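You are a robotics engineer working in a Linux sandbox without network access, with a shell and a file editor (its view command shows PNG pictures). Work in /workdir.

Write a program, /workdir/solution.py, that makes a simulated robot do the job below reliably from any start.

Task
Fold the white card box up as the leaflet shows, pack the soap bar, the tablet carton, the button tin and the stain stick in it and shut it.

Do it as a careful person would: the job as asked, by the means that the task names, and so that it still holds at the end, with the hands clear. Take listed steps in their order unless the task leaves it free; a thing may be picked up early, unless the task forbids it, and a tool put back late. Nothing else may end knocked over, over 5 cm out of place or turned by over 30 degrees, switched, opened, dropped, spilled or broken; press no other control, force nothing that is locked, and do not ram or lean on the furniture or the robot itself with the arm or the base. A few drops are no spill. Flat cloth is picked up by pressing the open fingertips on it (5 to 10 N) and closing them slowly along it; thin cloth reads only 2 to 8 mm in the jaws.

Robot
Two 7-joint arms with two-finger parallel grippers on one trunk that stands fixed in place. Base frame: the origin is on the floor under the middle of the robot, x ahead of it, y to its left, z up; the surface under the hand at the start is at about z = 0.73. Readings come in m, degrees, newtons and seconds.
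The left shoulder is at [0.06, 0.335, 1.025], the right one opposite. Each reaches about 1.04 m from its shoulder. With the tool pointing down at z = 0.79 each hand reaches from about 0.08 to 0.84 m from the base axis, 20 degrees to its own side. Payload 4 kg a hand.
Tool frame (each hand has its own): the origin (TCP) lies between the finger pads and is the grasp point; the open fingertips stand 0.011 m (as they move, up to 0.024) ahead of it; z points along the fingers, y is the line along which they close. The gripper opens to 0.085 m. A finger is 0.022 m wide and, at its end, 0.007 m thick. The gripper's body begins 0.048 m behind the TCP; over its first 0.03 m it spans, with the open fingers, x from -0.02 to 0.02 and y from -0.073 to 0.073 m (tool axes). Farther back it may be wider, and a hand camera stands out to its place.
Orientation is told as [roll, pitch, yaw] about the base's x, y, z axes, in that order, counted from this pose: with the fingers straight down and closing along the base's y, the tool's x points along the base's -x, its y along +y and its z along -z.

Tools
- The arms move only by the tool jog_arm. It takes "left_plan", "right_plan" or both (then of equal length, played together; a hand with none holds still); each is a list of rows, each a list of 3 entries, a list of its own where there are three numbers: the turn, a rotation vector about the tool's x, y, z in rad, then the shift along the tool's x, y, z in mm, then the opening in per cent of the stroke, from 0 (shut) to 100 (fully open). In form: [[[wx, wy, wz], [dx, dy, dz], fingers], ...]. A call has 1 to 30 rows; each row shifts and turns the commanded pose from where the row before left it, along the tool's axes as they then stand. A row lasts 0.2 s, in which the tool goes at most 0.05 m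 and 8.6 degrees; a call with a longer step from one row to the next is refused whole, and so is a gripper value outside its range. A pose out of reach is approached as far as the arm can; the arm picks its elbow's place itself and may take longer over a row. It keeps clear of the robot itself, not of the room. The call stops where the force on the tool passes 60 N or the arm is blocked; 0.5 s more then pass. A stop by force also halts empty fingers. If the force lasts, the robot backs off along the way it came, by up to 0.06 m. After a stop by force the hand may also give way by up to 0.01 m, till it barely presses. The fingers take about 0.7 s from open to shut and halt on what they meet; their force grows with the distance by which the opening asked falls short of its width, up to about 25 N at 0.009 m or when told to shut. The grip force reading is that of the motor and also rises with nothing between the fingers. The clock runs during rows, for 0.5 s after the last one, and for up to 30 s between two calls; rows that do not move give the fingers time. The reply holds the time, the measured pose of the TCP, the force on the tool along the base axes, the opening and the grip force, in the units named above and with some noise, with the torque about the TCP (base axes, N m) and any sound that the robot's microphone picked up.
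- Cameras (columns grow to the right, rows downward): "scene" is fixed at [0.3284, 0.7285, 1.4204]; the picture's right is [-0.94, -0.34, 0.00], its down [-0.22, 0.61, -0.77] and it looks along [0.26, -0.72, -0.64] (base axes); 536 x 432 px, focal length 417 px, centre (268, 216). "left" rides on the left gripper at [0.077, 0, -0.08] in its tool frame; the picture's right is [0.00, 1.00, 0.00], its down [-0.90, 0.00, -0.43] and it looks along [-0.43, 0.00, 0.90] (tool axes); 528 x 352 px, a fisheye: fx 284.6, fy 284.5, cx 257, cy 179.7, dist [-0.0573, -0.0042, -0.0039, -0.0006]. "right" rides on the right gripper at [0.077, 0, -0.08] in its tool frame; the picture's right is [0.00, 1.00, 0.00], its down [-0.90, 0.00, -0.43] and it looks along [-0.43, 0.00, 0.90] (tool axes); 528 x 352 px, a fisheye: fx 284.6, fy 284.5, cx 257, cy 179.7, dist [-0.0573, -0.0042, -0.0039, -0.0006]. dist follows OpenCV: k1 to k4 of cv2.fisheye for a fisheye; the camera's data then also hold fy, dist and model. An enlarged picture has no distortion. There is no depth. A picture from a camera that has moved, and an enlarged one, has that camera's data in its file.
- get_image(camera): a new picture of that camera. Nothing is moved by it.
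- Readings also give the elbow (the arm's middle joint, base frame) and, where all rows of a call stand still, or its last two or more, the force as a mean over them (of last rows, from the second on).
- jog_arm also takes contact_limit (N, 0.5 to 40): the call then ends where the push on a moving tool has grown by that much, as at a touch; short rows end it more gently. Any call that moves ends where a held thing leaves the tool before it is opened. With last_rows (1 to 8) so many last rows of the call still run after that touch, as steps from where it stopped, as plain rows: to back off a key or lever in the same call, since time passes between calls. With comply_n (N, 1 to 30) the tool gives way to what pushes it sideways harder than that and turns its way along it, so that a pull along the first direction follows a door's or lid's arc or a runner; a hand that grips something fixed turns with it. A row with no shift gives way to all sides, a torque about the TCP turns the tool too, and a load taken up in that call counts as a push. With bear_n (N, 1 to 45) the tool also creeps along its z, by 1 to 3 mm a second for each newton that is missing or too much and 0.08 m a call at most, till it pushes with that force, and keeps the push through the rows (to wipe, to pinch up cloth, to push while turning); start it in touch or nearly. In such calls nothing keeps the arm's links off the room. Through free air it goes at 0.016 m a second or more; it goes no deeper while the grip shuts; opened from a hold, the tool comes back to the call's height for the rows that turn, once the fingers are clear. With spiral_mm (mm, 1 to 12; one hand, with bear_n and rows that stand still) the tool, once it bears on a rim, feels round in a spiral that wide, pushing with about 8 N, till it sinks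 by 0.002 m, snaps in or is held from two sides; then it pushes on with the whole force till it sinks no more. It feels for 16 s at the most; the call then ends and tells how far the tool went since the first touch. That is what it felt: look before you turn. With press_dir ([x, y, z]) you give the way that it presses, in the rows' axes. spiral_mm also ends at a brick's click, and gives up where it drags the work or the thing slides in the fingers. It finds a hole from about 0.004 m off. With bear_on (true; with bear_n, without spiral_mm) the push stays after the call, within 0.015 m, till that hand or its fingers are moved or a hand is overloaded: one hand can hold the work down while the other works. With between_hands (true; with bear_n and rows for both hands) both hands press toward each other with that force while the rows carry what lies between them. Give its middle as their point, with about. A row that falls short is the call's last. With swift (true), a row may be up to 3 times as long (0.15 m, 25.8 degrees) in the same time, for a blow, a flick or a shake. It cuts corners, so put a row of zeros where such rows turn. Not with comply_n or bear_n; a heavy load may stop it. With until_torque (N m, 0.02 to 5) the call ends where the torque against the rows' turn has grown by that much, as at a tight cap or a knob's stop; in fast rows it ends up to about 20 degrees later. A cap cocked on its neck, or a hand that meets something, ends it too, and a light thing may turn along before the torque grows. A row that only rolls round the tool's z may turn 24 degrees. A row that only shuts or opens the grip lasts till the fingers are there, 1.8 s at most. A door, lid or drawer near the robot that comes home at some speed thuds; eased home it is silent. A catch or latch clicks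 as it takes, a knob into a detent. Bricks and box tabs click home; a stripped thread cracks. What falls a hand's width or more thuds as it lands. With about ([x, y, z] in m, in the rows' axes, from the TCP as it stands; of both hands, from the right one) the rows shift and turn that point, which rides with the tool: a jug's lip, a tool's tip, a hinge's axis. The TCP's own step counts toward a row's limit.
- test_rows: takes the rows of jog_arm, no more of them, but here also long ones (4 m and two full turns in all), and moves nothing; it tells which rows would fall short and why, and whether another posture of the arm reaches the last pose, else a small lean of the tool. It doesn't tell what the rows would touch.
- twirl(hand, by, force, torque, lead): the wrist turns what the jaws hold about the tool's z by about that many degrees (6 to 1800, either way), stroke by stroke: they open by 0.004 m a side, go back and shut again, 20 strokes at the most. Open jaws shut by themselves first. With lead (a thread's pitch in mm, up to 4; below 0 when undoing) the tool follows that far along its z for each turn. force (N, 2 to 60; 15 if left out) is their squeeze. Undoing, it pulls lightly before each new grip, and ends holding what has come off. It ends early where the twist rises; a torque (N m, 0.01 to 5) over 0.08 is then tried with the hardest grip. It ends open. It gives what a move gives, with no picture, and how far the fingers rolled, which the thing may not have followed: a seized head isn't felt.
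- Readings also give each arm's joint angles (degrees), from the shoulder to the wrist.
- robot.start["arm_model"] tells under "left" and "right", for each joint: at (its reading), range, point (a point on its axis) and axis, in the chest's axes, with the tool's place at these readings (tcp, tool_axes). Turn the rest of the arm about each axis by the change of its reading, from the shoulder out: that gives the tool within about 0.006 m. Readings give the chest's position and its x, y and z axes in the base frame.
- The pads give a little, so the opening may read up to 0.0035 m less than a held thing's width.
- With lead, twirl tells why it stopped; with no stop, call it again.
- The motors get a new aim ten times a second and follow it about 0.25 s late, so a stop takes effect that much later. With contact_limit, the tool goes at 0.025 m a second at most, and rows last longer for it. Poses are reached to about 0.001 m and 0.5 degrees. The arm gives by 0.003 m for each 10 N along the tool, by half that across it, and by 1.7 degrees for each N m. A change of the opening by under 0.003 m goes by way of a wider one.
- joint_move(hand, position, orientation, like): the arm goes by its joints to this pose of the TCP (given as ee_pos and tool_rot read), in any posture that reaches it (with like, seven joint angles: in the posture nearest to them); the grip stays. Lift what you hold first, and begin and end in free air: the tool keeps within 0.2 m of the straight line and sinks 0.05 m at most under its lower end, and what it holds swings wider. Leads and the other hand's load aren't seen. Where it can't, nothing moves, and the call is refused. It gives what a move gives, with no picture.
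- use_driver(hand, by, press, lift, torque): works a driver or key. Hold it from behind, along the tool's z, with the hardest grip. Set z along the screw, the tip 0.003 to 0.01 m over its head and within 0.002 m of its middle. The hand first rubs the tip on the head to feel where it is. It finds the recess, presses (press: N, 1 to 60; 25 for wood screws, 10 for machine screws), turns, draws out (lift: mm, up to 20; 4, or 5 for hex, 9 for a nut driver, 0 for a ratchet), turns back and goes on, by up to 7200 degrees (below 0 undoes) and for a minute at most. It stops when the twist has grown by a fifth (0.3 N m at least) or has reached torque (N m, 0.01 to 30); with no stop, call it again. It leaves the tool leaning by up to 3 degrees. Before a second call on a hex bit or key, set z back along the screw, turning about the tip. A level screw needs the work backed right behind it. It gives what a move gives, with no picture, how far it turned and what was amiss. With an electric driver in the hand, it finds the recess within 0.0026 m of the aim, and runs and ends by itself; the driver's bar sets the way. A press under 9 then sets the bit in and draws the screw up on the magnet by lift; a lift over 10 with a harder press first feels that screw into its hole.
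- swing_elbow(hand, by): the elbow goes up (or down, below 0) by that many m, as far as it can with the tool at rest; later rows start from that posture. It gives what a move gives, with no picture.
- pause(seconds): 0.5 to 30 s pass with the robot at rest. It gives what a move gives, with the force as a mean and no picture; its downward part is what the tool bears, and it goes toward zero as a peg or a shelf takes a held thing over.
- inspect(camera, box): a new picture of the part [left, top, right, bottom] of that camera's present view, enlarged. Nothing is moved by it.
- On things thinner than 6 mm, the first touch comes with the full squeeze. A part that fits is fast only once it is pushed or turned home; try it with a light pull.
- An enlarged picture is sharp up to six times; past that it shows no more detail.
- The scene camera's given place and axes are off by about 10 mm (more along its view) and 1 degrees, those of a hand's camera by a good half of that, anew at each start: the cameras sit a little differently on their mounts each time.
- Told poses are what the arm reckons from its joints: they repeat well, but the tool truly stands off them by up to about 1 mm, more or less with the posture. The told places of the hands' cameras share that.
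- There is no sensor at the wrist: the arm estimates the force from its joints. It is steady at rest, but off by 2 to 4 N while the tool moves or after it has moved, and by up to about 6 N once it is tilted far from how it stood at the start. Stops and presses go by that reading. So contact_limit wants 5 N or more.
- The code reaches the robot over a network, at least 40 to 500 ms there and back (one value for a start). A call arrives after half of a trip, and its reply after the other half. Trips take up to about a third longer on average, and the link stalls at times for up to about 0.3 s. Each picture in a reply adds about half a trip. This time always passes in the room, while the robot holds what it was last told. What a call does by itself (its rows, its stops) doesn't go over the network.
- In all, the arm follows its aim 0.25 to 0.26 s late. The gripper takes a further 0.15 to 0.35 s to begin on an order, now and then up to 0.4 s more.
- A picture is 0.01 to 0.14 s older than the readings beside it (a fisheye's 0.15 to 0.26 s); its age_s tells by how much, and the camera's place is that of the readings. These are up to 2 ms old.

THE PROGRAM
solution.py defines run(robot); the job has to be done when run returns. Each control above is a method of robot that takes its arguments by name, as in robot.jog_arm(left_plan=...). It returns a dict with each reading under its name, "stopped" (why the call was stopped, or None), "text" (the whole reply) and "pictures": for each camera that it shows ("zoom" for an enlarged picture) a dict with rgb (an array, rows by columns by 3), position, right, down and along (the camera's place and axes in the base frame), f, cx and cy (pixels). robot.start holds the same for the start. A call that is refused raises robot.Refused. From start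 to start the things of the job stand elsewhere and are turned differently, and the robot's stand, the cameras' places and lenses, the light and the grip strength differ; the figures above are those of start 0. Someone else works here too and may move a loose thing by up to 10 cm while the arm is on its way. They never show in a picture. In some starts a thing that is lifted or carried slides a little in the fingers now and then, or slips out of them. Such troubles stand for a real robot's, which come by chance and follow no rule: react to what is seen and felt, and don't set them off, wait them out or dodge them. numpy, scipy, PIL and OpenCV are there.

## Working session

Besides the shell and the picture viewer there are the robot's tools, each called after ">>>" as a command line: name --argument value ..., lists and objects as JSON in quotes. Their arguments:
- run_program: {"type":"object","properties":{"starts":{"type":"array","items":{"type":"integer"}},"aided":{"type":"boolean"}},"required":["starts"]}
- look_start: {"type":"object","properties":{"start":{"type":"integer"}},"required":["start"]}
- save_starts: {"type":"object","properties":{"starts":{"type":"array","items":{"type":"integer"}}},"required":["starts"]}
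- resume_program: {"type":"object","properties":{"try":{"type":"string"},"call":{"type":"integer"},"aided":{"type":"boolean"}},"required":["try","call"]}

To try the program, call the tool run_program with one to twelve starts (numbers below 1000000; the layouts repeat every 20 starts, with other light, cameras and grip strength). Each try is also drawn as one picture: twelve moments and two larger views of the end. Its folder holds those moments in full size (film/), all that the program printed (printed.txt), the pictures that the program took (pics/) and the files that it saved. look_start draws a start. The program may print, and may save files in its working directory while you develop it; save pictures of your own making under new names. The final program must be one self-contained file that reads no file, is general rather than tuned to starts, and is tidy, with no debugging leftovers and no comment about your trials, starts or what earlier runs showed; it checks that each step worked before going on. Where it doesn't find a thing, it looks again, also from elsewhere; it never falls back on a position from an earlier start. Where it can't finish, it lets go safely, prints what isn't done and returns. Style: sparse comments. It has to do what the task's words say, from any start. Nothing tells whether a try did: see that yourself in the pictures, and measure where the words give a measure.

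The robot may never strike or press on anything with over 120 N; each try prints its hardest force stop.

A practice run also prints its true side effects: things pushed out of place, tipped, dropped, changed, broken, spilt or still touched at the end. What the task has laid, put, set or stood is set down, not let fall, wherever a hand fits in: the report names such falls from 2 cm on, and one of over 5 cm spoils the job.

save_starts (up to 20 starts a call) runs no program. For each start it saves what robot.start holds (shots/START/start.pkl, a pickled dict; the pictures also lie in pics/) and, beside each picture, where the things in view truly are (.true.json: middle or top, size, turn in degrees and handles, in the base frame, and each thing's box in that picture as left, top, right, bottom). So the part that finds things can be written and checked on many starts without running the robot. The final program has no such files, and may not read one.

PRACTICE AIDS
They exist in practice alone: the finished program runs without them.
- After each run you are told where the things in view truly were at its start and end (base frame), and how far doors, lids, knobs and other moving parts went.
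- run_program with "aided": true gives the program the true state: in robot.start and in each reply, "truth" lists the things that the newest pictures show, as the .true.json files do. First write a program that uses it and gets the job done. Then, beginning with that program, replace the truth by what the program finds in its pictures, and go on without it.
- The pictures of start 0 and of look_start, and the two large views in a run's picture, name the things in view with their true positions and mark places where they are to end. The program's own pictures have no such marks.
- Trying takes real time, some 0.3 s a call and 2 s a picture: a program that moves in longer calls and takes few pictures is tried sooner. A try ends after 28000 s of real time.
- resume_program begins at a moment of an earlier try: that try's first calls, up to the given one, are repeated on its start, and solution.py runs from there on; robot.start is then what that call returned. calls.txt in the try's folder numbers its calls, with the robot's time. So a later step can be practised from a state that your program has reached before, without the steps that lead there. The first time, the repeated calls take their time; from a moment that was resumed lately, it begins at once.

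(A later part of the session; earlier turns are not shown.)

```bash
cd /workdir; sed -n 1,420p dev/main.py
```

```text
"""Fold the card box up, pack the four things in it and shut it.

Lengths are in mm and angles in degrees. The box frame has its origin on the board under the
middle of the base panel: X points away from the robot, Y to the front wall and Z up.
A hand's pose is [x, y, z, yaw, lean along x, lean along y, opening in %] in the base frame.
"""
from collections import namedtuple

import cv2
import numpy as np
from scipy.ndimage import map_coordinates
from scipy.optimize import least_squares
from scipy.spatial.transform import Rotation

LEFT, RIGHT = 1, -1
FAR, NEAR = 1, -1
FRONT, BACK = 1, -1
HAND = {LEFT: 'left', RIGHT: 'right'}

STROKE = 0.85
WRIST = 309
CAMERA = (77, 0, -104)
TABLE = 730
BOARD = (165, 440, 12)
OVERHANG = 10
LID_SLOPE = 54

Item = namedtuple('Item', 'name size hue spread saturation end place')
ITEMS = [
    Item('soap bar', (68, 44, 20), 117, 35, 0.17, FRONT, (35, 34)),
    Item('tablet carton', (70, 46, 20), 217, 12, 0.36, FRONT, (-35, 32)),
    Item('button tin', (56, 40, 18), 3, 13, 0.42, BACK, (-35, -41)),
    Item('stain stick', (72, 26, 20), 49, 9, 0.54, BACK, (22, -41)),
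]


class Hitch(Exception):
    """A step went wrong and may be tried again."""


class GiveUp(Exception):
    """A step can't be done."""


# ---------------------------------------------------------------- geometry

def sin(angle):
    return np.sin(np.radians(angle))


def cos(angle):
    return np.cos(np.radians(angle))


def vec(*values):
    return np.array(values, float)


def turn(*rotation):
    return Rotation.from_rotvec(np.radians(rotation)).as_matrix()


def wrap(angle, period=360):
    return (angle + period / 2) % period - period / 2


class Frame:
    def __init__(self, origin, yaw):
        self.origin, self.yaw, self.axes = vec(*origin), yaw, turn(0, 0, yaw)

    def out(self, points):
        return np.asarray(points, float) @ self.axes.T + self.origin

    def into(self, points):
        return (points - self.origin) @ self.axes

    def moved(self, x, y, yaw):
        return Frame(self.out((x, y, 0)), self.yaw + yaw)


# ---------------------------------------------------------------- the blank

Panel = namedtuple('Panel', 'parent hinge outward outline')


def side(s):
    return ('far' if s == FAR else 'near') + ' side'


def wing(s):
    return ('far' if s == FAR else 'near') + ' wing'


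def ear(s, e):
    return side(s) + (' front ear' if e == FRONT else ' back ear')


def oblong(x0, x1, y0, y1):
    return [(x0, y0), (x1, y0), (x1, y1), (x0, y1)]


def blank():
    rows = [
        ('base', None, (0, 0), (0, 0), oblong(-96.5, 96.5, -86.5, 86.5)),
        ('front wall', 'base', (0, 86.5), (0, 1), oblong(-98, 98, 86.5, 139.5)),
        ('wall top', 'front wall', (0, 139.5), (0, 1), oblong(-95, 95, 139.5, 146.5)),
        ('inner wall', 'wall top', (0, 146.5), (0, 1), [(-94, 146.5), (94, 146.5), (91, 198), (-91, 198)]),
        ('back wall', 'base', (0, -86.5), (0, -1), oblong(-97, 97, -139.5, -86.5)),
        ('lid', 'back wall', (0, -139.5), (0, -1), oblong(-92, 92, -302.5, -139.5)),
        ('flap', 'lid', (0, -302.5), (0, -1), [(-90, -302.5), (90, -302.5), (79, -347.5), (-79, -347.5)]),
    ]
    ear_shape = np.array([(100, 83.5), (149, 83.5), (149, 123), (139, 143.5), (100, 143.5)])
    wing_shape = np.array([(92, -143), (109, -149), (121, -159), (131, -175), (137, -196), (137, -282), (92, -299)])
    for s in (NEAR, FAR):
        rows.append((side(s), 'base', (s * 96.5, 0), (s, 0), oblong(s * 96.5, s * 150, -83.5, 83.5)))
        rows.append((wing(s), 'lid', (s * 92, 0), (s, 0), wing_shape * (s, 1)))
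        rows += [(ear(s, e), side(s), (0, e * 83.5), (0, e), ear_shape * (s, e)) for e in (FRONT, BACK)]
    return {name: Panel(parent, vec(*hinge, 0), vec(*outward, 0), cv2.convexHull(np.float32(outline))[:, 0])
            for name, parent, hinge, outward, outline in rows}


def trace(outline, spacing=4):
    """Points along an anticlockwise outline, and its direction at each."""
    corners = np.c_[outline, np.zeros(len(outline))]
    points, tangents = [], []
    for a, b in zip(corners, np.roll(corners, -1, 0)):
        length = np.linalg.norm(b - a)
        for share in np.arange(3, length - 2, spacing) / length:
            points.append(a + (b - a) * share)
            tangents.append((b - a) / length)
    return np.array(points), np.array(tangents)


def border(name):
    """A panel's traced outline, and for each point the panel that is hinged on there."""
    points, tangents = trace(PANELS[name].outline)
    neighbours = np.full(len(points), None)
    for other, panel in PANELS.items():
        if panel.parent and name in (other, panel.parent):
            on_hinge = abs((points - panel.hinge) @ panel.outward) < 0.5
            neighbours[on_hinge] = panel.parent if other == name else other
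    return points, tangents, neighbours


PANELS = blank()
BORDERS = {name: border(name) for name in PANELS}
EARS = [(FAR, BACK), (FAR, FRONT), (NEAR, BACK), (NEAR, FRONT)]
LID_PARTS = ['back wall', 'lid', 'flap', wing(NEAR), wing(FAR)]
FRONT_PARTS = {'front wall': 90, 'wall top': 90, 'inner wall': 90}


def placed_panels(angles):
    places = {'base': (np.eye(3), vec(0, 0, 1.5))}
    for name, panel in list(PANELS.items())[1:]:
        axes, origin = places[panel.parent]
        fold = turn(*np.cross(panel.outward, (0, 0, 1)) * angles[name])
        places[name] = (axes @ fold, origin + axes @ (panel.hinge - fold @ panel.hinge))
    return places


def card_edges(angles, eye, names):
    """The edges of these panels that the eye sees, each with the card's face on its left."""
    places = placed_panels(angles)
    facing = {name: np.sign((eye - origin) @ axes[:, 2]) for name, (axes, origin) in places.items()}
    points, tangents = [], []
    for name in names:
        local, along, neighbours = BORDERS[name]
        shown = np.array([facing.get(other) != facing[name] for other in neighbours])
        axes, origin = places[name]
        points.append((local[shown] + (0, 0, 1.5 * facing[name])) @ axes.T + origin)
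        tangents.append(along[shown] @ axes.T * facing[name])
    points, tangents = np.concatenate(points), np.concatenate(tangents)
    clear = np.ones(len(points), bool)
    for name, (axes, origin) in places.items():
        start, end = (points - origin) @ axes, (eye - origin) @ axes
        share = start[:, 2] / (start[:, 2] - end[2] + 1e-9)
        corners = PANELS[name].outline
        hit = (start + (end - start) * share[:, None])[:, None, :2] - corners
        run = np.roll(corners, -1, 0) - corners
        inside = (run[:, 0] * hit[..., 1] > run[:, 1] * hit[..., 0]).all(1)
        clear &= ~(inside & (share > 0.015) & (share < 1))
    return points[clear], tangents[clear]


def on_lid(x, along, off, back, lid=0, tilt=0):
    """A point `along` the lid from its hinge and `off` it on its inner side."""
    def way(angle):
        return vec(0, -cos(angle), sin(angle))
    slope = tilt + back + lid
    return (vec(x, 88, 0) + 174.5 * way(tilt) + 1.5 * way(tilt + 90) + 53 * way(tilt + back)
            + along * way(slope) + off * way(slope + 90))


# ---------------------------------------------------------------- seeing

class View:
    """A hand camera's picture. `mount` is the camera's shift and turn from where it is told to sit."""

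    def __init__(self, hand, picture, mount):
        self.hand, self.picture, self.mount = hand, picture, mount
        self.rgb = cv2.GaussianBlur(np.float32(picture['rgb']), (0, 0), 0.7)
        red, blue = self.rgb[..., 0], self.rgb[..., 2]
        self.layers = {'card': blue + 10, 'wood': (red - blue) / (red + blue + 20) + 0.5}
        self.focal = vec(picture['f'], picture['fy'])
        self.centre = vec(picture['cx'], picture['cy'])

    def place(self):
        axes = np.array([self.picture[key] for key in ('right', 'down', 'along')], float)
        return vec(*self.picture['position']) * 1000 + self.mount[:3] @ axes, turn(*self.mount[3:]) @ axes

    def bend(self, angle):
        return angle * (1 + angle ** 2 * np.polyval(self.picture['dist'][::-1], angle ** 2))

    def project(self, points):
        eye, axes = self.place()
        local = (points - eye) @ axes.T
        radius = np.hypot(local[..., :1], local[..., 1:2]) + 1e-9
        return self.centre + self.focal * local[..., :2] * self.bend(np.arctan2(radius, local[..., 2:])) / radius

    def rays(self, pixels):
        flat = (pixels - self.centre) / self.focal
        radius = np.linalg.norm(flat, axis=1, keepdims=True) + 1e-9
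        angles = np.linspace(0, 1.3, 300)
        angle = np.interp(radius, self.bend(angles), angles)
        return np.c_[flat / radius * np.sin(angle), np.cos(angle)] @ self.place()[1]

    def shows(self, pixels):
        """Which pixels lie in the lens's circle and beside the shut fingers."""
        x, y = np.moveaxis(pixels - self.centre, -1, 0)
        height = self.rgb.shape[0]
        framed = (np.hypot(x, y) < 250) & (abs(pixels[..., 1] - height / 2) < height / 2 - 5)
        return framed & ~((y > 42) & (abs(x) < 32 + 0.9 * (y - 42)))

    def edges(self, frame, points, tangents):
        """Pixels and outward normals of edge points."""
        pixels = self.project(frame.out(points))
        run = self.project(frame.out(points + tangents)) - pixels
        return pixels, run[:, ::-1] * (-1, 1) / (np.linalg.norm(run, axis=1, keepdims=True) + 1e-9)

    def drops(self, layer, pixels, normals, reach):
        """How steeply the layer falls outward, every half pixel within `reach` of each edge point."""
        steps = np.arange(-reach - 1, reach + 1.1, 0.5)
        at = pixels[:, None] + normals[:, None] * steps[:, None]
        values = map_coordinates(self.layers[layer], [at[..., 1], at[..., 0]], order=1, mode='nearest')
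        return (values[:, :-4] - values[:, 4:]) / values.max(1, keepdims=True, initial=1e-3)

    def support(self, frame, edges, layer='card'):
        """Near 1 where the picture shows these edges, near 0 where it doesn't."""
        pixels, normals = self.edges(frame, *edges)
        seen = self.shows(pixels)
        drops = self.drops(layer, pixels[seen], normals[seen], 1) * (0.8, 0.95, 1, 0.95, 0.8)
        return np.tanh(drops.max(1) / 0.1).sum() / (seen.sum() + 4)

    def search(self, frame, edges, span, swing, step, layer='card'):
        """The frame within `span` and `swing` of this one whose edges lie best on the picture."""
        points, tangents = (part[::len(edges[0]) // 130 + 1] for part in edges)
        soft = cv2.GaussianBlur(self.layers[layer], (0, 0), step / 3)
        line = np.arange(-span, span + 1, step)
        shifts = np.stack(np.meshgrid(line, line, [0]), -1).reshape(-1, 3)
        best = (-np.inf, frame)
        for yaw in np.arange(-swing, swing + 0.1, step / 3):
            turned = frame.moved(0, 0, yaw)
            across = self.edges(turned, points, tangents)[1] * step * 0.6
            pixels = self.project(turned.out(points) + shifts[:, None])
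            inner, outer = (cv2.remap(soft, np.float32(pixels + sign * across), None, cv2.INTER_LINEAR,
                                      borderMode=cv2.BORDER_REPLICATE) for sign in (-1, 1))
            score = (np.tanh(8 * (inner - outer) / (inner + outer)) * self.shows(pixels)).sum(1)
            if score.max() > best[0]:
                best = (score.max(), Frame(turned.origin + shifts[score.argmax()], turned.yaw))
        return best[1]

    def matches(self, frame, edges, layer, reach):
        """Edge points with the nearest edge pixel in the picture and a weighted normal for each."""
        pixels, normals = self.edges(frame, *edges)
        drops = self.drops(layer, pixels, normals, reach)
        offsets = np.linspace(-reach, reach, drops.shape[1])
        peak = (drops * (1 - 0.4 * (offsets / reach) ** 2)).argmax(1)
        weights = np.maximum(drops, 1e-4) ** 4 * (abs(offsets - offsets[peak, None]) < 1.6)
        found = pixels + normals * (weights @ offsets / weights.sum(1))[:, None]
        strength = drops[np.arange(len(peak)), peak]
        good = self.shows(pixels) & (strength > 0.05) & (abs(offsets[peak]) < reach)
        return edges[0][good], found[good], (normals * np.tanh(strength / 0.15)[:, None])[good]


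def align(frame, sights, layer='card', mounts=(), reaches=(5, 3, 2)):
    """Fit the frame, and the given camera mounts in place, to pairs of a view and its edges."""
    def apply(x):
        for mount, values in zip(mounts, x[3:].reshape(-1, 6)):
            mount[:] = values
        return frame.moved(*x[:3])

    def misfit(x):
        moved = apply(x)
        gaps = [((view.project(moved.out(points)) - found) * normals).sum(1)
                for view, (points, found, normals) in pairs]
        return np.concatenate(gaps + [x / leeway])

    leeway = vec(30, 30, 10, *(2, 2, 2, 0.25, 0.25, 0.25) * len(mounts))
    x = np.concatenate([np.zeros(3), *mounts])
    for reach in reaches:
        pairs = [(view, view.matches(apply(x), edges, layer, reach)) for view, edges in sights]
        x = least_squares(misfit, x, loss='soft_l1', f_scale=0.4, x_scale=leeway, max_nfev=15).x
    return apply(x)


Found = namedtuple('Found', 'centre yaw size floor misfit')


def cuboid(x, y, yaw, size, floor):
    corners = [(a * size[0] / 2, b * size[1] / 2, c * size[2]) for a in (-1, 1) for b in (-1, 1) for c in (0, 1)]
    return Frame((x, y, floor), yaw).out(corners)


def fit_cuboid(outline, eye, size, floor):
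    """Fit a block to an outline cast from the eye on the plane Z = 10."""
    ways = np.array([(cos(a), sin(a)) for a in range(0, 360, 10)]).T
    extent = (outline @ ways).max(0)

    def misfit(x):
        rays = cuboid(*x[:3], size, floor) - eye
        cast = eye + rays * (10 - eye[2]) / rays[:, 2:]
        return np.append((cast[:, :2] @ ways).max(0) + x[3] - extent, 3 * x[3])

    centre, _, yaw = cv2.minAreaRect(np.float32(outline))
    fit = min((least_squares(misfit, [*centre, yaw + quarter, 0], max_nfev=25) for quarter in (0, 90)),
              key=lambda result: result.cost)
    return Found(fit.x[:2], fit.x[2], size, floor, np.sqrt(np.mean(fit.fun ** 2)))


def find_item(view, item, white, box, floor_at):
    """Where the item lies in the box frame, if the view shows the whole of it."""
    hue, saturation, value = cv2.split(cv2.cvtColor(np.float32(view.rgb / white), cv2.COLOR_RGB2HSV))
    mask = (abs(wrap(hue - item.hue)) < item.spread) & (saturation > item.saturation) & (value > 0.15)
    mask = cv2.morphologyEx(np.uint8(mask), cv2.MORPH_CLOSE, np.ones((5, 5)))
    mask = cv2.morphologyEx(mask, cv2.MORPH_OPEN, np.ones((3, 3)))
    eye = box.into(view.place()[0])
    length, width, height = item.size
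    fits = []
    for contour in cv2.findContours(mask, cv2.RETR_EXTERNAL, cv2.CHAIN_APPROX_NONE)[0]:
        if len(contour) < 40:
            continue
        rays = view.rays(cv2.convexHull(contour)[:, 0]) @ box.axes
        outline = (eye + rays * (10 - eye[2]) / rays[:, 2:])[:, :2]
        floor = floor_at((outline.min(0) + outline.max(0)) / 2)
        if floor is not None and 25 < np.ptp(outline, axis=0).max() < 140:
            for size in (item.size, (length, height, width), (width, height, length)):
                fits.append(fit_cuboid(outline, eye, size, floor))
    best = min(fits, key=lambda fit: fit.misfit + (fit.size != item.size), default=None)
    return best if best and best.misfit < 3 else None


# ---------------------------------------------------------------- moving

def tool_axes(pose):
    return turn(pose[5], -pose[4], 0) @ turn(0, 0, pose[3]) @ np.diag([-1., 1, -1])


def tip_length(opening):
    return 24 - 57.15 + np.sqrt(57.15 ** 2 - (opening * STROKE / 2 - 5) ** 2)


def fingertip(pose):
    return pose[:3] + tool_axes(pose)[:, 2] * tip_length(pose[6])


def arm_span(hand, pose):
    return pose[:3] - WRIST * tool_axes(pose)[:, 2] - (60, 335 * hand, 1025)


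def in_reach(hand, pose, margin=12):
    return 250 + margin < np.linalg.norm(arm_span(hand, pose)) < 730 - margin * 0.7


def leant_into_reach(hand, pose, margin=0, free=(1, 1)):
    """The pose, leant about the fingertips as far as the arm needs."""
    pose, tip = pose.copy(), fingertip(pose)
    for _ in range(60):
        if in_reach(hand, pose, margin):
            break
        span = arm_span(hand, pose)
        way = span[:2] * free
        pose[4:6] += way / np.linalg.norm(way) * np.sign(np.linalg.norm(span) - 500)
        pose[:3] += tip - fingertip(pose)
    return pose


def interpolate(start, way, step, swing):
    rows = []
    for end in way:
        gap = end - start
        count = max(np.linalg.norm(gap[:3]) / step, (abs(gap[3]) * 1.02 + np.linalg.norm(gap[4:6])) / swing)
        count = max(1, int(count + 0.999))
        rows += [start + gap * (i + 1) / count for i in range(count)]
        start = end
    return rows


class Arms:
    """Moves the hands through poses and keeps track of where they were told to be."""

    def __init__(self, robot):
        self.robot, self.reading = robot, robot.start
        self.clicks = self.moves = 0
        self.aim = {}
        for hand in HAND:
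            roll = self.reading[HAND[hand] + '_joint angles'][6]
            self.aim[hand] = vec(0, 0, 0, hand * (150 - roll), 0, 0, min(100, self.width(hand) / STROKE))
            self.aim[hand] = self.measured(hand)

    def call(self, control, **arguments):
        reply = getattr(self.robot, control)(**arguments)
        self.clicks += sum(line.count('click') for line in reply['text'].splitlines() if line.startswith('heard'))
        if 'left_ee_pos' in reply:
            self.reading = reply
        return reply

    def width(self, hand):
        return self.reading[HAND[hand] + '_width'] * 1000

    def measured(self, hand):
```

```bash
cd /workdir; sed -n 420,800p dev/main.py
```

```text
    def measured(self, hand):
        tilt = Rotation.from_euler('xyz', self.reading[HAND[hand] + '_tool_rot'], degrees=True).as_matrix()
        down = -tilt[:, 2]
        lean = down[:2] / (np.hypot(*down[:2]) + 1e-12) * np.degrees(np.arccos(min(1, -down[2])))
        level = turn(-lean[1], lean[0], 0) @ tilt
        yaw = self.aim[hand][3]
        yaw += wrap(np.degrees(np.arctan2(level[1, 0], level[0, 0])) - yaw)
        return vec(*np.multiply(self.reading[HAND[hand] + '_ee_pos'], 1000), yaw, *lean, self.aim[hand][6])

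    def play(self, ways, step=45, swing=8.4, **options):
        """Take each hand through its poses. Tells whether a touch ended the move early."""
        rows = {}
        for hand, way in ways.items():
            poses = [leant_into_reach(hand, pose) for pose in interpolate(self.aim[hand], way, step, swing)]
            rows[hand] = interpolate(self.aim[hand], poses, 49, 8.5)
        count = max(map(len, rows.values()))
        self.moves += 1
        for first in range(0, count, 30):
            plans, aims = {}, dict(self.aim)
            for hand, poses in rows.items():
                plan = plans[HAND[hand] + '_plan'] = []
                for pose in (poses + poses[-1:] * count)[first:min(count, first + 30)]:
                    axes = tool_axes(aims[hand])
                    plan.append([Rotation.from_matrix(axes.T @ tool_axes(pose)).as_rotvec().tolist(),
                                 ((pose - aims[hand])[:3] @ axes).tolist(), float(np.clip(pose[6], 0, 100))])
                    aims[hand] = pose
            reply = self.call('jog_arm', **plans, **options)
            self.aim = aims
            if reply['stopped'] or 'out of reach' in reply['text']:
                for hand in rows:
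                    self.aim[hand] = self.measured(hand)
                if reply['stopped'] and 'contact_limit' in options:
                    return True
                raise Hitch(reply['stopped'] or 'a pose is out of reach')
        return False

    def go(self, hand, *way, **options):
        return self.play({hand: way}, **options)

    def grip(self, hand, opening):
        self.go(hand, vec(*self.aim[hand][:6], opening))

    def pause(self, seconds):
        self.call('pause', seconds=seconds)


# ---------------------------------------------------------------- the job

class Job:
    def __init__(self, robot):
        self.arms = Arms(robot)
        self.box = Frame((500, 90, TABLE + BOARD[2]), 0)
        self.board = None
        self.angles = dict.fromkeys(PANELS, 0)
        self.mounts = {hand: np.zeros(6) for hand in HAND}
        self.white = {}
        self.view = self.viewed_at = None
        self.wings_done = set()
        self.carrying = None

    # ---- poses in the box frame

    def pose(self, point, yaw, lean=(0, 0), opening=0, offset=(0, 0, 0)):
        """The pose that puts the fingertips, or a spot at `offset` from them, at the point."""
        pose = vec(0, 0, 0, yaw + self.box.yaw, *self.box.axes[:2, :2] @ lean, opening)
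        pose[:3] = self.box.out(point) - tool_axes(pose) @ (vec(*offset) + (0, 0, tip_length(opening)))
        return pose

    def lean_for(self, hand, point, lean, free=(1, 1)):
        return leant_into_reach(hand, self.pose(point, 0, lean), 12, free)[4:6] @ self.box.axes[:2, :2]

    def shifted(self, hand, shift, opening=None):
        aim = self.arms.aim[hand]
        return vec(*aim[:3] + self.box.axes @ shift, *aim[3:6], aim[6] if opening is None else opening)

    def tip(self, hand):
        return self.box.into(fingertip(self.arms.measured(hand)))

    def route(self, hand, goal, height=100):
        """A way to the goal that passes over the walls and the open lid."""
        ends = [self.arms.aim[hand], goal]
        tips = self.box.into(np.array([fingertip(pose) for pose in ends]))
        if self.angles['back wall'] > 15 and tips[:, 1].min() < -100 and tips[:, 1].max() > -290:
            height = 240
        lifts = [vec(0, 0, max(0, height - tip[2]), 0, 0, 0, 0) for tip in tips]
        return [pose + lift for pose, lift in zip(ends, lifts) if lift.any()] + [goal]

    def travel(self, hand, goal, height=100, **options):
        self.arms.go(hand, *self.route(hand, goal, height), **options)

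    def park(self, hand):
        goal = self.pose((-30, 300 if hand == LEFT else -410, 170), hand * 200)
        if np.linalg.norm((goal - self.arms.aim[hand])[:3]) > 70:
            self.travel(hand, goal)

    def make_room(self, yaw, x=0):
        self.travel(LEFT, self.pose((x, 140, 140), yaw, (0, -12)))

    def let_go(self, hand, height=65):
        self.arms.grip(hand, 45)
        self.arms.go(hand, self.shifted(hand, (0, 0, height)))

    def pinch(self, hand, above, pose, thickness, what):
        """Come down over a wall with open fingers and shut them on it."""
        self.travel(hand, above, 80)
        self.arms.go(hand, vec(*pose[:2], pose[2] + 2, *pose[3:6], above[6]), pose)
        self.arms.grip(hand, 0)
        if abs(self.arms.width(hand) - thickness) > 2:
            raise Hitch(f'the fingers did not get the {what}')

    # ---- looking

    def photograph(self, hand, spot, height, yaw, clear=True):
        """A view from above the spot, with the other hand out of the way."""
        pose = self.pose((*spot, height), yaw, -12 * vec(cos(yaw), sin(yaw)), 0, CAMERA)
        if clear:
            self.park(-hand)
        self.arms.go(hand, *self.route(hand, pose), pose)
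        return self.snapshot(hand)

    def snapshot(self, hand):
        picture = self.arms.call('get_image', camera=HAND[hand])['pictures'][HAND[hand]]
        return View(hand, picture, self.mounts[hand])

    def edges(self, view, names, **changes):
        return card_edges({**self.angles, **changes}, self.box.into(view.place()[0]), names)

    def locate(self, view, names, span, swing, step):
        edges = self.edges(view, names)
        box = align(view.search(self.box, edges, span, swing, step), [(view, edges)])
        return box if view.support(box, edges) > (0.55 if self.board else 0.35) else None

    def landmarks(self):
        """The panels whose angles are sure enough to place the box by."""
        if self.wings_done or self.angles['back wall']:
            return [side(NEAR), side(FAR), 'wall top', ear(NEAR, BACK), ear(FAR, BACK)]
        return LID_PARTS + ([] if self.angles['front wall'] else ['inner wall'])

    def look(self, clear=True):
        """Find the box anew, unless nothing has moved since the last look."""
        if self.viewed_at == self.arms.moves:
            return self.view
        height = 380 if self.angles['back wall'] else 330
        for x, rise, yaw in ((0, 0, 180), (-40, 60, 120), (0, 60, 240)):
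            view = self.photograph(LEFT, (x, -25 if clear else 0), height + rise, yaw, clear)
            for search in ((21, 6, 3), (132, 30, 6)):
                box = self.locate(view, self.landmarks(), *search)
                if box:
                    self.box, self.view, self.viewed_at = box, view, self.arms.moves
                    return view
        raise GiveUp('the box is not to be seen')

    def measure(self, name, low, high, also=()):
        """The angle of a panel in the last view, or -90 if none is shown."""
        angles = np.arange(low, high + 1, 1.0)
        scores = [self.view.support(self.box, self.edges(self.view, [name, *also], **{name: angle}))
                  for angle in angles]
        if max(scores) < 0.3:
            return -90
        self.angles[name] = angles[np.argmax(np.convolve(scores, (1, 2, 1), 'same'))]
        return self.angles[name]

    def survey(self):
        """Find the blank and the board, feel their height and learn how the cameras sit."""
        for spot in ((0, -60), (-100, -60), (80, -60), (0, 140), (0, -220)):
            box = self.locate(self.photograph(LEFT, spot, 410, 0), PANELS, 160, 30, 8)
            if box:
                break
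        else:
            raise GiveUp('the blank is not to be seen')
        self.box = box
        views = [self.photograph(LEFT, (0, -70), 380, 0), self.photograph(LEFT, (0, 0), 290, 90)]
        self.arms.go(LEFT, self.pose((0, 0, 35), 180))
        if not self.arms.go(LEFT, self.pose((0, 0, -25), 180), step=5, contact_limit=10):
            raise GiveUp('the blank is not to be felt')
        self.box.origin[2] += self.tip(LEFT)[2] - 3
        views += [self.photograph(RIGHT, (0, -170), height, yaw) for height, yaw in ((330, -90), (220, -270))]
        views += [self.photograph(LEFT, (0, y), height, 180) for y, height in ((-120, 230), (-25, 330))]
        self.box = self.locate(views[-1], PANELS, 132, 30, 6) or self.box
        self.calibrate(views)
        self.view, self.viewed_at = views[-1], self.arms.moves

    def calibrate(self, views):
        sights = [(view, self.edges(view, PANELS)) for view in views]
        self.box = align(self.box, sights, mounts=list(self.mounts.values()), reaches=(12, 8, 5, 3, 2))
        if min(view.support(self.box, edges) for view, edges in sights) < 0.5:
            raise Hitch('the views of the blank disagree')
        for view in views:
            pixels = view.project(self.box.out([(x, y, 3) for x in range(-70, 71, 10) for y in range(-290, 61, 10)]))
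            columns, rows = np.int32(pixels[view.shows(pixels)]).T
            self.white[view.hand] = np.percentile(view.rgb[rows, columns], 60, axis=0)
        rim = trace(oblong(-BOARD[0], BOARD[0], -BOARD[1], BOARD[1]), 8)
        self.board = views[0].search(self.box.moved(0, -70, 0), rim, 120, 12, 6, 'wood')
        self.board = align(self.board, [(view, rim) for view in views], 'wood')

    def on_board(self, point):
        return self.board.into(self.box.out(point))

    # ---- trying

    def attempt(self, what, done, act, tries=3):
        for _ in range(tries):
            if done():
                return
            try:
                act()
            except Hitch as trouble:
                print(f'{what}: {trouble}')
                self.withdraw()
        if not done():
            raise GiveUp(f'{what} did not work')

    def withdraw(self):
        """Set down what is carried, let go and lift the hands."""
        for hand in HAND:
            try:
                if self.carrying == hand and self.arms.width(hand) > 12:
                    self.arms.go(hand, self.shifted(hand, (0, 0, -self.tip(hand)[2])), step=5, contact_limit=7)
                if self.arms.width(hand) > 1.5:
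                    self.arms.grip(hand, min(100, (self.arms.width(hand) + 16) / STROKE))
                self.arms.go(hand, self.shifted(hand, (0, 0, np.clip(200 - self.tip(hand)[2], 0, 110))), step=15)
            except Hitch as trouble:
                print(f'letting go: {trouble}')
        self.carrying = None

    # ---- side walls

    def holder(self, hand, x, z):
        return self.pose((x, hand * 48, z), hand * 180, (0, -hand * 15))

    def take_wall(self, hand, s):
        """Pinch a side wall. Gives the grip as arguments for `pose`."""
        lean = self.lean_for(hand, (s * 96.5, hand * 40, 60), (0, -hand * 12), (0, 1))
        grip = ((s * 96.5, hand * 40, 23), hand * 270, lean)
        self.pinch(hand, self.pose((s * 96.5, hand * 40, 90), *grip[1:], 45), self.pose(*grip), 3, side(s))
        return grip

    def slide_box(self, hand, grip, shift):
        """Slide the pinched box across the board and square it to the board."""
        self.box = Frame(self.box.origin + self.board.axes[:, 0] * shift, self.board.yaw)
        self.arms.go(hand, self.pose(*grip), step=12, swing=3)

    def expose(self, s):
        """Shift the blank till a finger can get under the edge of this side."""
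        for _ in range(6):
            self.look()
            shift = s * (BOARD[0] + OVERHANG) - self.on_board((s * 150, s * 35, 0))[0]
            if -4 < s * shift < 3:
                return
            if s == FAR:
                self.make_room(180, 40)
                self.slide_box(RIGHT, self.take_wall(RIGHT, NEAR), shift - 35 * sin(self.box.yaw - self.board.yaw))
                self.let_go(RIGHT)
            else:
                pull = np.clip(1.45 * shift, -60, 60)
                self.arms.go(LEFT, self.holder(LEFT, 0, 40), self.holder(LEFT, 0, 8), self.holder(LEFT, 0, -3))
                self.arms.go(LEFT, self.holder(LEFT, pull, -3), self.holder(LEFT, pull, 10), step=8)
        raise Hitch('the blank does not slide')

    def fold_side(self, s):
        """One hand holds the base down, the other lifts the side by its edge and creases it well over."""
        self.expose(s)
        arms, hand, other = self.arms, s, -s
        lean = self.lean_for(hand, (s * 170, s * 35, 50), (12 if s == NEAR else -6, -10 * s))

        def at(angle, radius, out=0, up=0):
            point = (s * (96.5 + radius * cos(angle) + 1.5 * sin(angle) + out), s * 35,
                     1.5 + radius * sin(angle) - 1.5 * cos(angle) + up)
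            return self.pose(point, -180 if s == NEAR else 0, lean, 0, (11, 0, 0))

        self.make_room(*(180, 0) if s == NEAR else (90, 100))
        arms.play({hand: self.route(hand, at(0, 54, 8, 75), 80), other: self.route(other, self.holder(other, 0, 10))})
        arms.go(other, self.holder(other, 0, -16), step=12)
        arms.go(hand, at(0, 54, 8, 10), at(0, 54, 7, -6), step=30)
        arms.go(hand, *[at(angle, 54, out, -6) for angle, out in ((0, -4), (10, -6), (20, -6), (35, -5))], step=6)
        arms.go(hand, *[at(angle, 38) for angle in (60, 75, 90, 110, 130, 145, 157, 168)], step=14)
        arms.pause(6)
        arms.go(hand, at(140, 40), at(110, 42), at(80, 44, 4), at(80, 50, 4, 45), step=25)

    def side_stands(self, s):
        self.look()
        return self.measure(side(s), 0, 125) > 74

    # ---- ears

    def open_ears(self):
        return [(s, e) for s, e in EARS if self.angles[ear(s, e)] < 68]

    def ears_in(self):
        self.look()
        for s in (NEAR, FAR):
            self.measure(side(s), 70, 110)
        for s, e in EARS:
            self.angles[ear(s, e)] = max(-30, self.measure(ear(s, e), -60, 130))
        return not self.open_ears()

    def fold_ears(self):
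        self.make_room(270)
        for index, (s, e) in enumerate(self.open_ears()):
            grip = self.take_wall(-e, s)
            if index == 0:
                offset = self.on_board((0, 0, 0))[0]
                self.slide_box(-e, grip, np.clip(480 - self.box.origin[0], -38 - offset, 20 - offset))
            self.fold_ear(s, e)
            self.let_go(-e)
            self.arms.go(-e, self.shifted(-e, (0, -e * 60, 0), 0))

    def fold_ear(self, s, e):
        """The hand at that end of the box sweeps the ear in while the other holds its wall."""
        lean = self.lean_for(e, (s * 150, e * 110, 60), (0, -e * 8))
        most, dwell = (156, 5) if e == BACK else (150, 4)

        def at(angle, z=24, gap=0):
            along, normal = vec(-s * sin(angle), e * cos(angle)), vec(-s * cos(angle), -e * sin(angle))
            point = vec(s * 98, e * 83.5) + 40 * along - normal * (1.5 + gap + abs(normal) @ (9, 11))
            return self.pose((*point, z), e * 270, lean)

        self.travel(e, at(-38, 85, 12), 85)
        self.arms.go(e, at(-38, 24, 12), step=30)
        self.arms.go(e, *[at(angle) for angle in (-25, 0, 25, 50, 75, *np.linspace(95, most, 4))], step=16)
        self.arms.pause(dwell)
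        self.arms.go(e, at(110), at(72, 24, 8), at(72, 85, 8), step=30)

    # ---- double front wall

    def front_finger(self, y, z, lean, x):
        return self.pose((x, y, z), 180, (0, -lean), 0, (0, 7.5, 0))

    def fold_front(self):
        self.look()
        self.raise_front()
        self.tuck_inner_wall()
        self.seat_tabs()

    def raise_front(self):
        """Tip the box to get a finger under the front panels, then lift them and lay them over the ears."""
        arms, at = self.arms, self.front_finger

        def under(angle, lean):
            return at(86.5 + 112 * cos(angle) - 22 * sin(lean), 1.5 + 112 * sin(angle) - 22 * cos(lean), lean, -45)

        arms.go(LEFT, at(235, 130, 28, -45))
        self.take_wall(RIGHT, NEAR)
        low = arms.aim[RIGHT]
        tipped = self.shifted(RIGHT, (0, -4, 17)) + (0, 0, 0, 0, 0, 9, 0)
        arms.go(RIGHT, tipped)
        arms.go(LEFT, at(222, 24, 28, -45), at(184, 16, 28, -45), step=30)
        self.angles['front wall'] = 90
        arms.play({LEFT: [under(24, 28), under(30, 26), under(36, 24)],
                   RIGHT: [(tipped + low) / 2, low, low - (0, 0, 3, 0, 0, 0, 0)]})
        arms.go(LEFT, under(50, 20), at(134, 66, 20, -45), at(110, 70, 14, -45), at(92, 74, 10, -45), step=14)
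        arms.go(LEFT, at(78, 86, 10, -45), at(60, 87, 12, -35), at(46, 78, 15, -15), step=12)
        arms.go(LEFT, at(40, 67, 18, 10), at(39, 57, 24, 35), at(40, 49, 30, 50), step=12)

    def tuck_inner_wall(self):
        """The right hand pushes the inner wall down and in while the left backs the front wall."""
        arms, x = self.arms, -32
        lean = self.lean_for(RIGHT, (x, 70, 20), (0, 22))

        def inside(y, z):
            return self.pose((x, y, z), -270, lean, 0, (-9, 0, 0))

        def outside(y):
            return self.front_finger(y, 46, 45, x)

        arms.grip(RIGHT, 45)
        arms.go(RIGHT, self.shifted(RIGHT, (0, -30, 65)), inside(-20, 95))
        arms.go(RIGHT, inside(52, 72), inside(54, 40), step=14)
        arms.go(LEFT, self.front_finger(52, 70, 36, 50), self.front_finger(105, 80, 42, 20), outside(104))
        arms.go(LEFT, outside(88), step=8)
        arms.go(RIGHT, inside(56, 30), inside(62, 21), step=6)
        for y, z, backing in ((70, 19, 87), (80, 25, 83), (87, 28, 80), (92, 30, 77), (96, 31, 74), (101, 32, 70)):
            arms.play({RIGHT: [inside(y, z)], LEFT: [outside(backing)]}, step=3)
            if self.tip(LEFT)[1] - self.tip(RIGHT)[1] < 25:
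                break
        arms.play({RIGHT: [inside(60, 22)], LEFT: [outside(92)]}, step=6)
        arms.play({RIGHT: [inside(30, 30), inside(0, 100), self.pose((-60, -130, 140), -225, (0, 20))],
                   LEFT: [outside(110), self.front_finger(120, 100, 20, 0)]}, step=25)
        self.angles.update(FRONT_PARTS)

    def seat_tabs(self):
```

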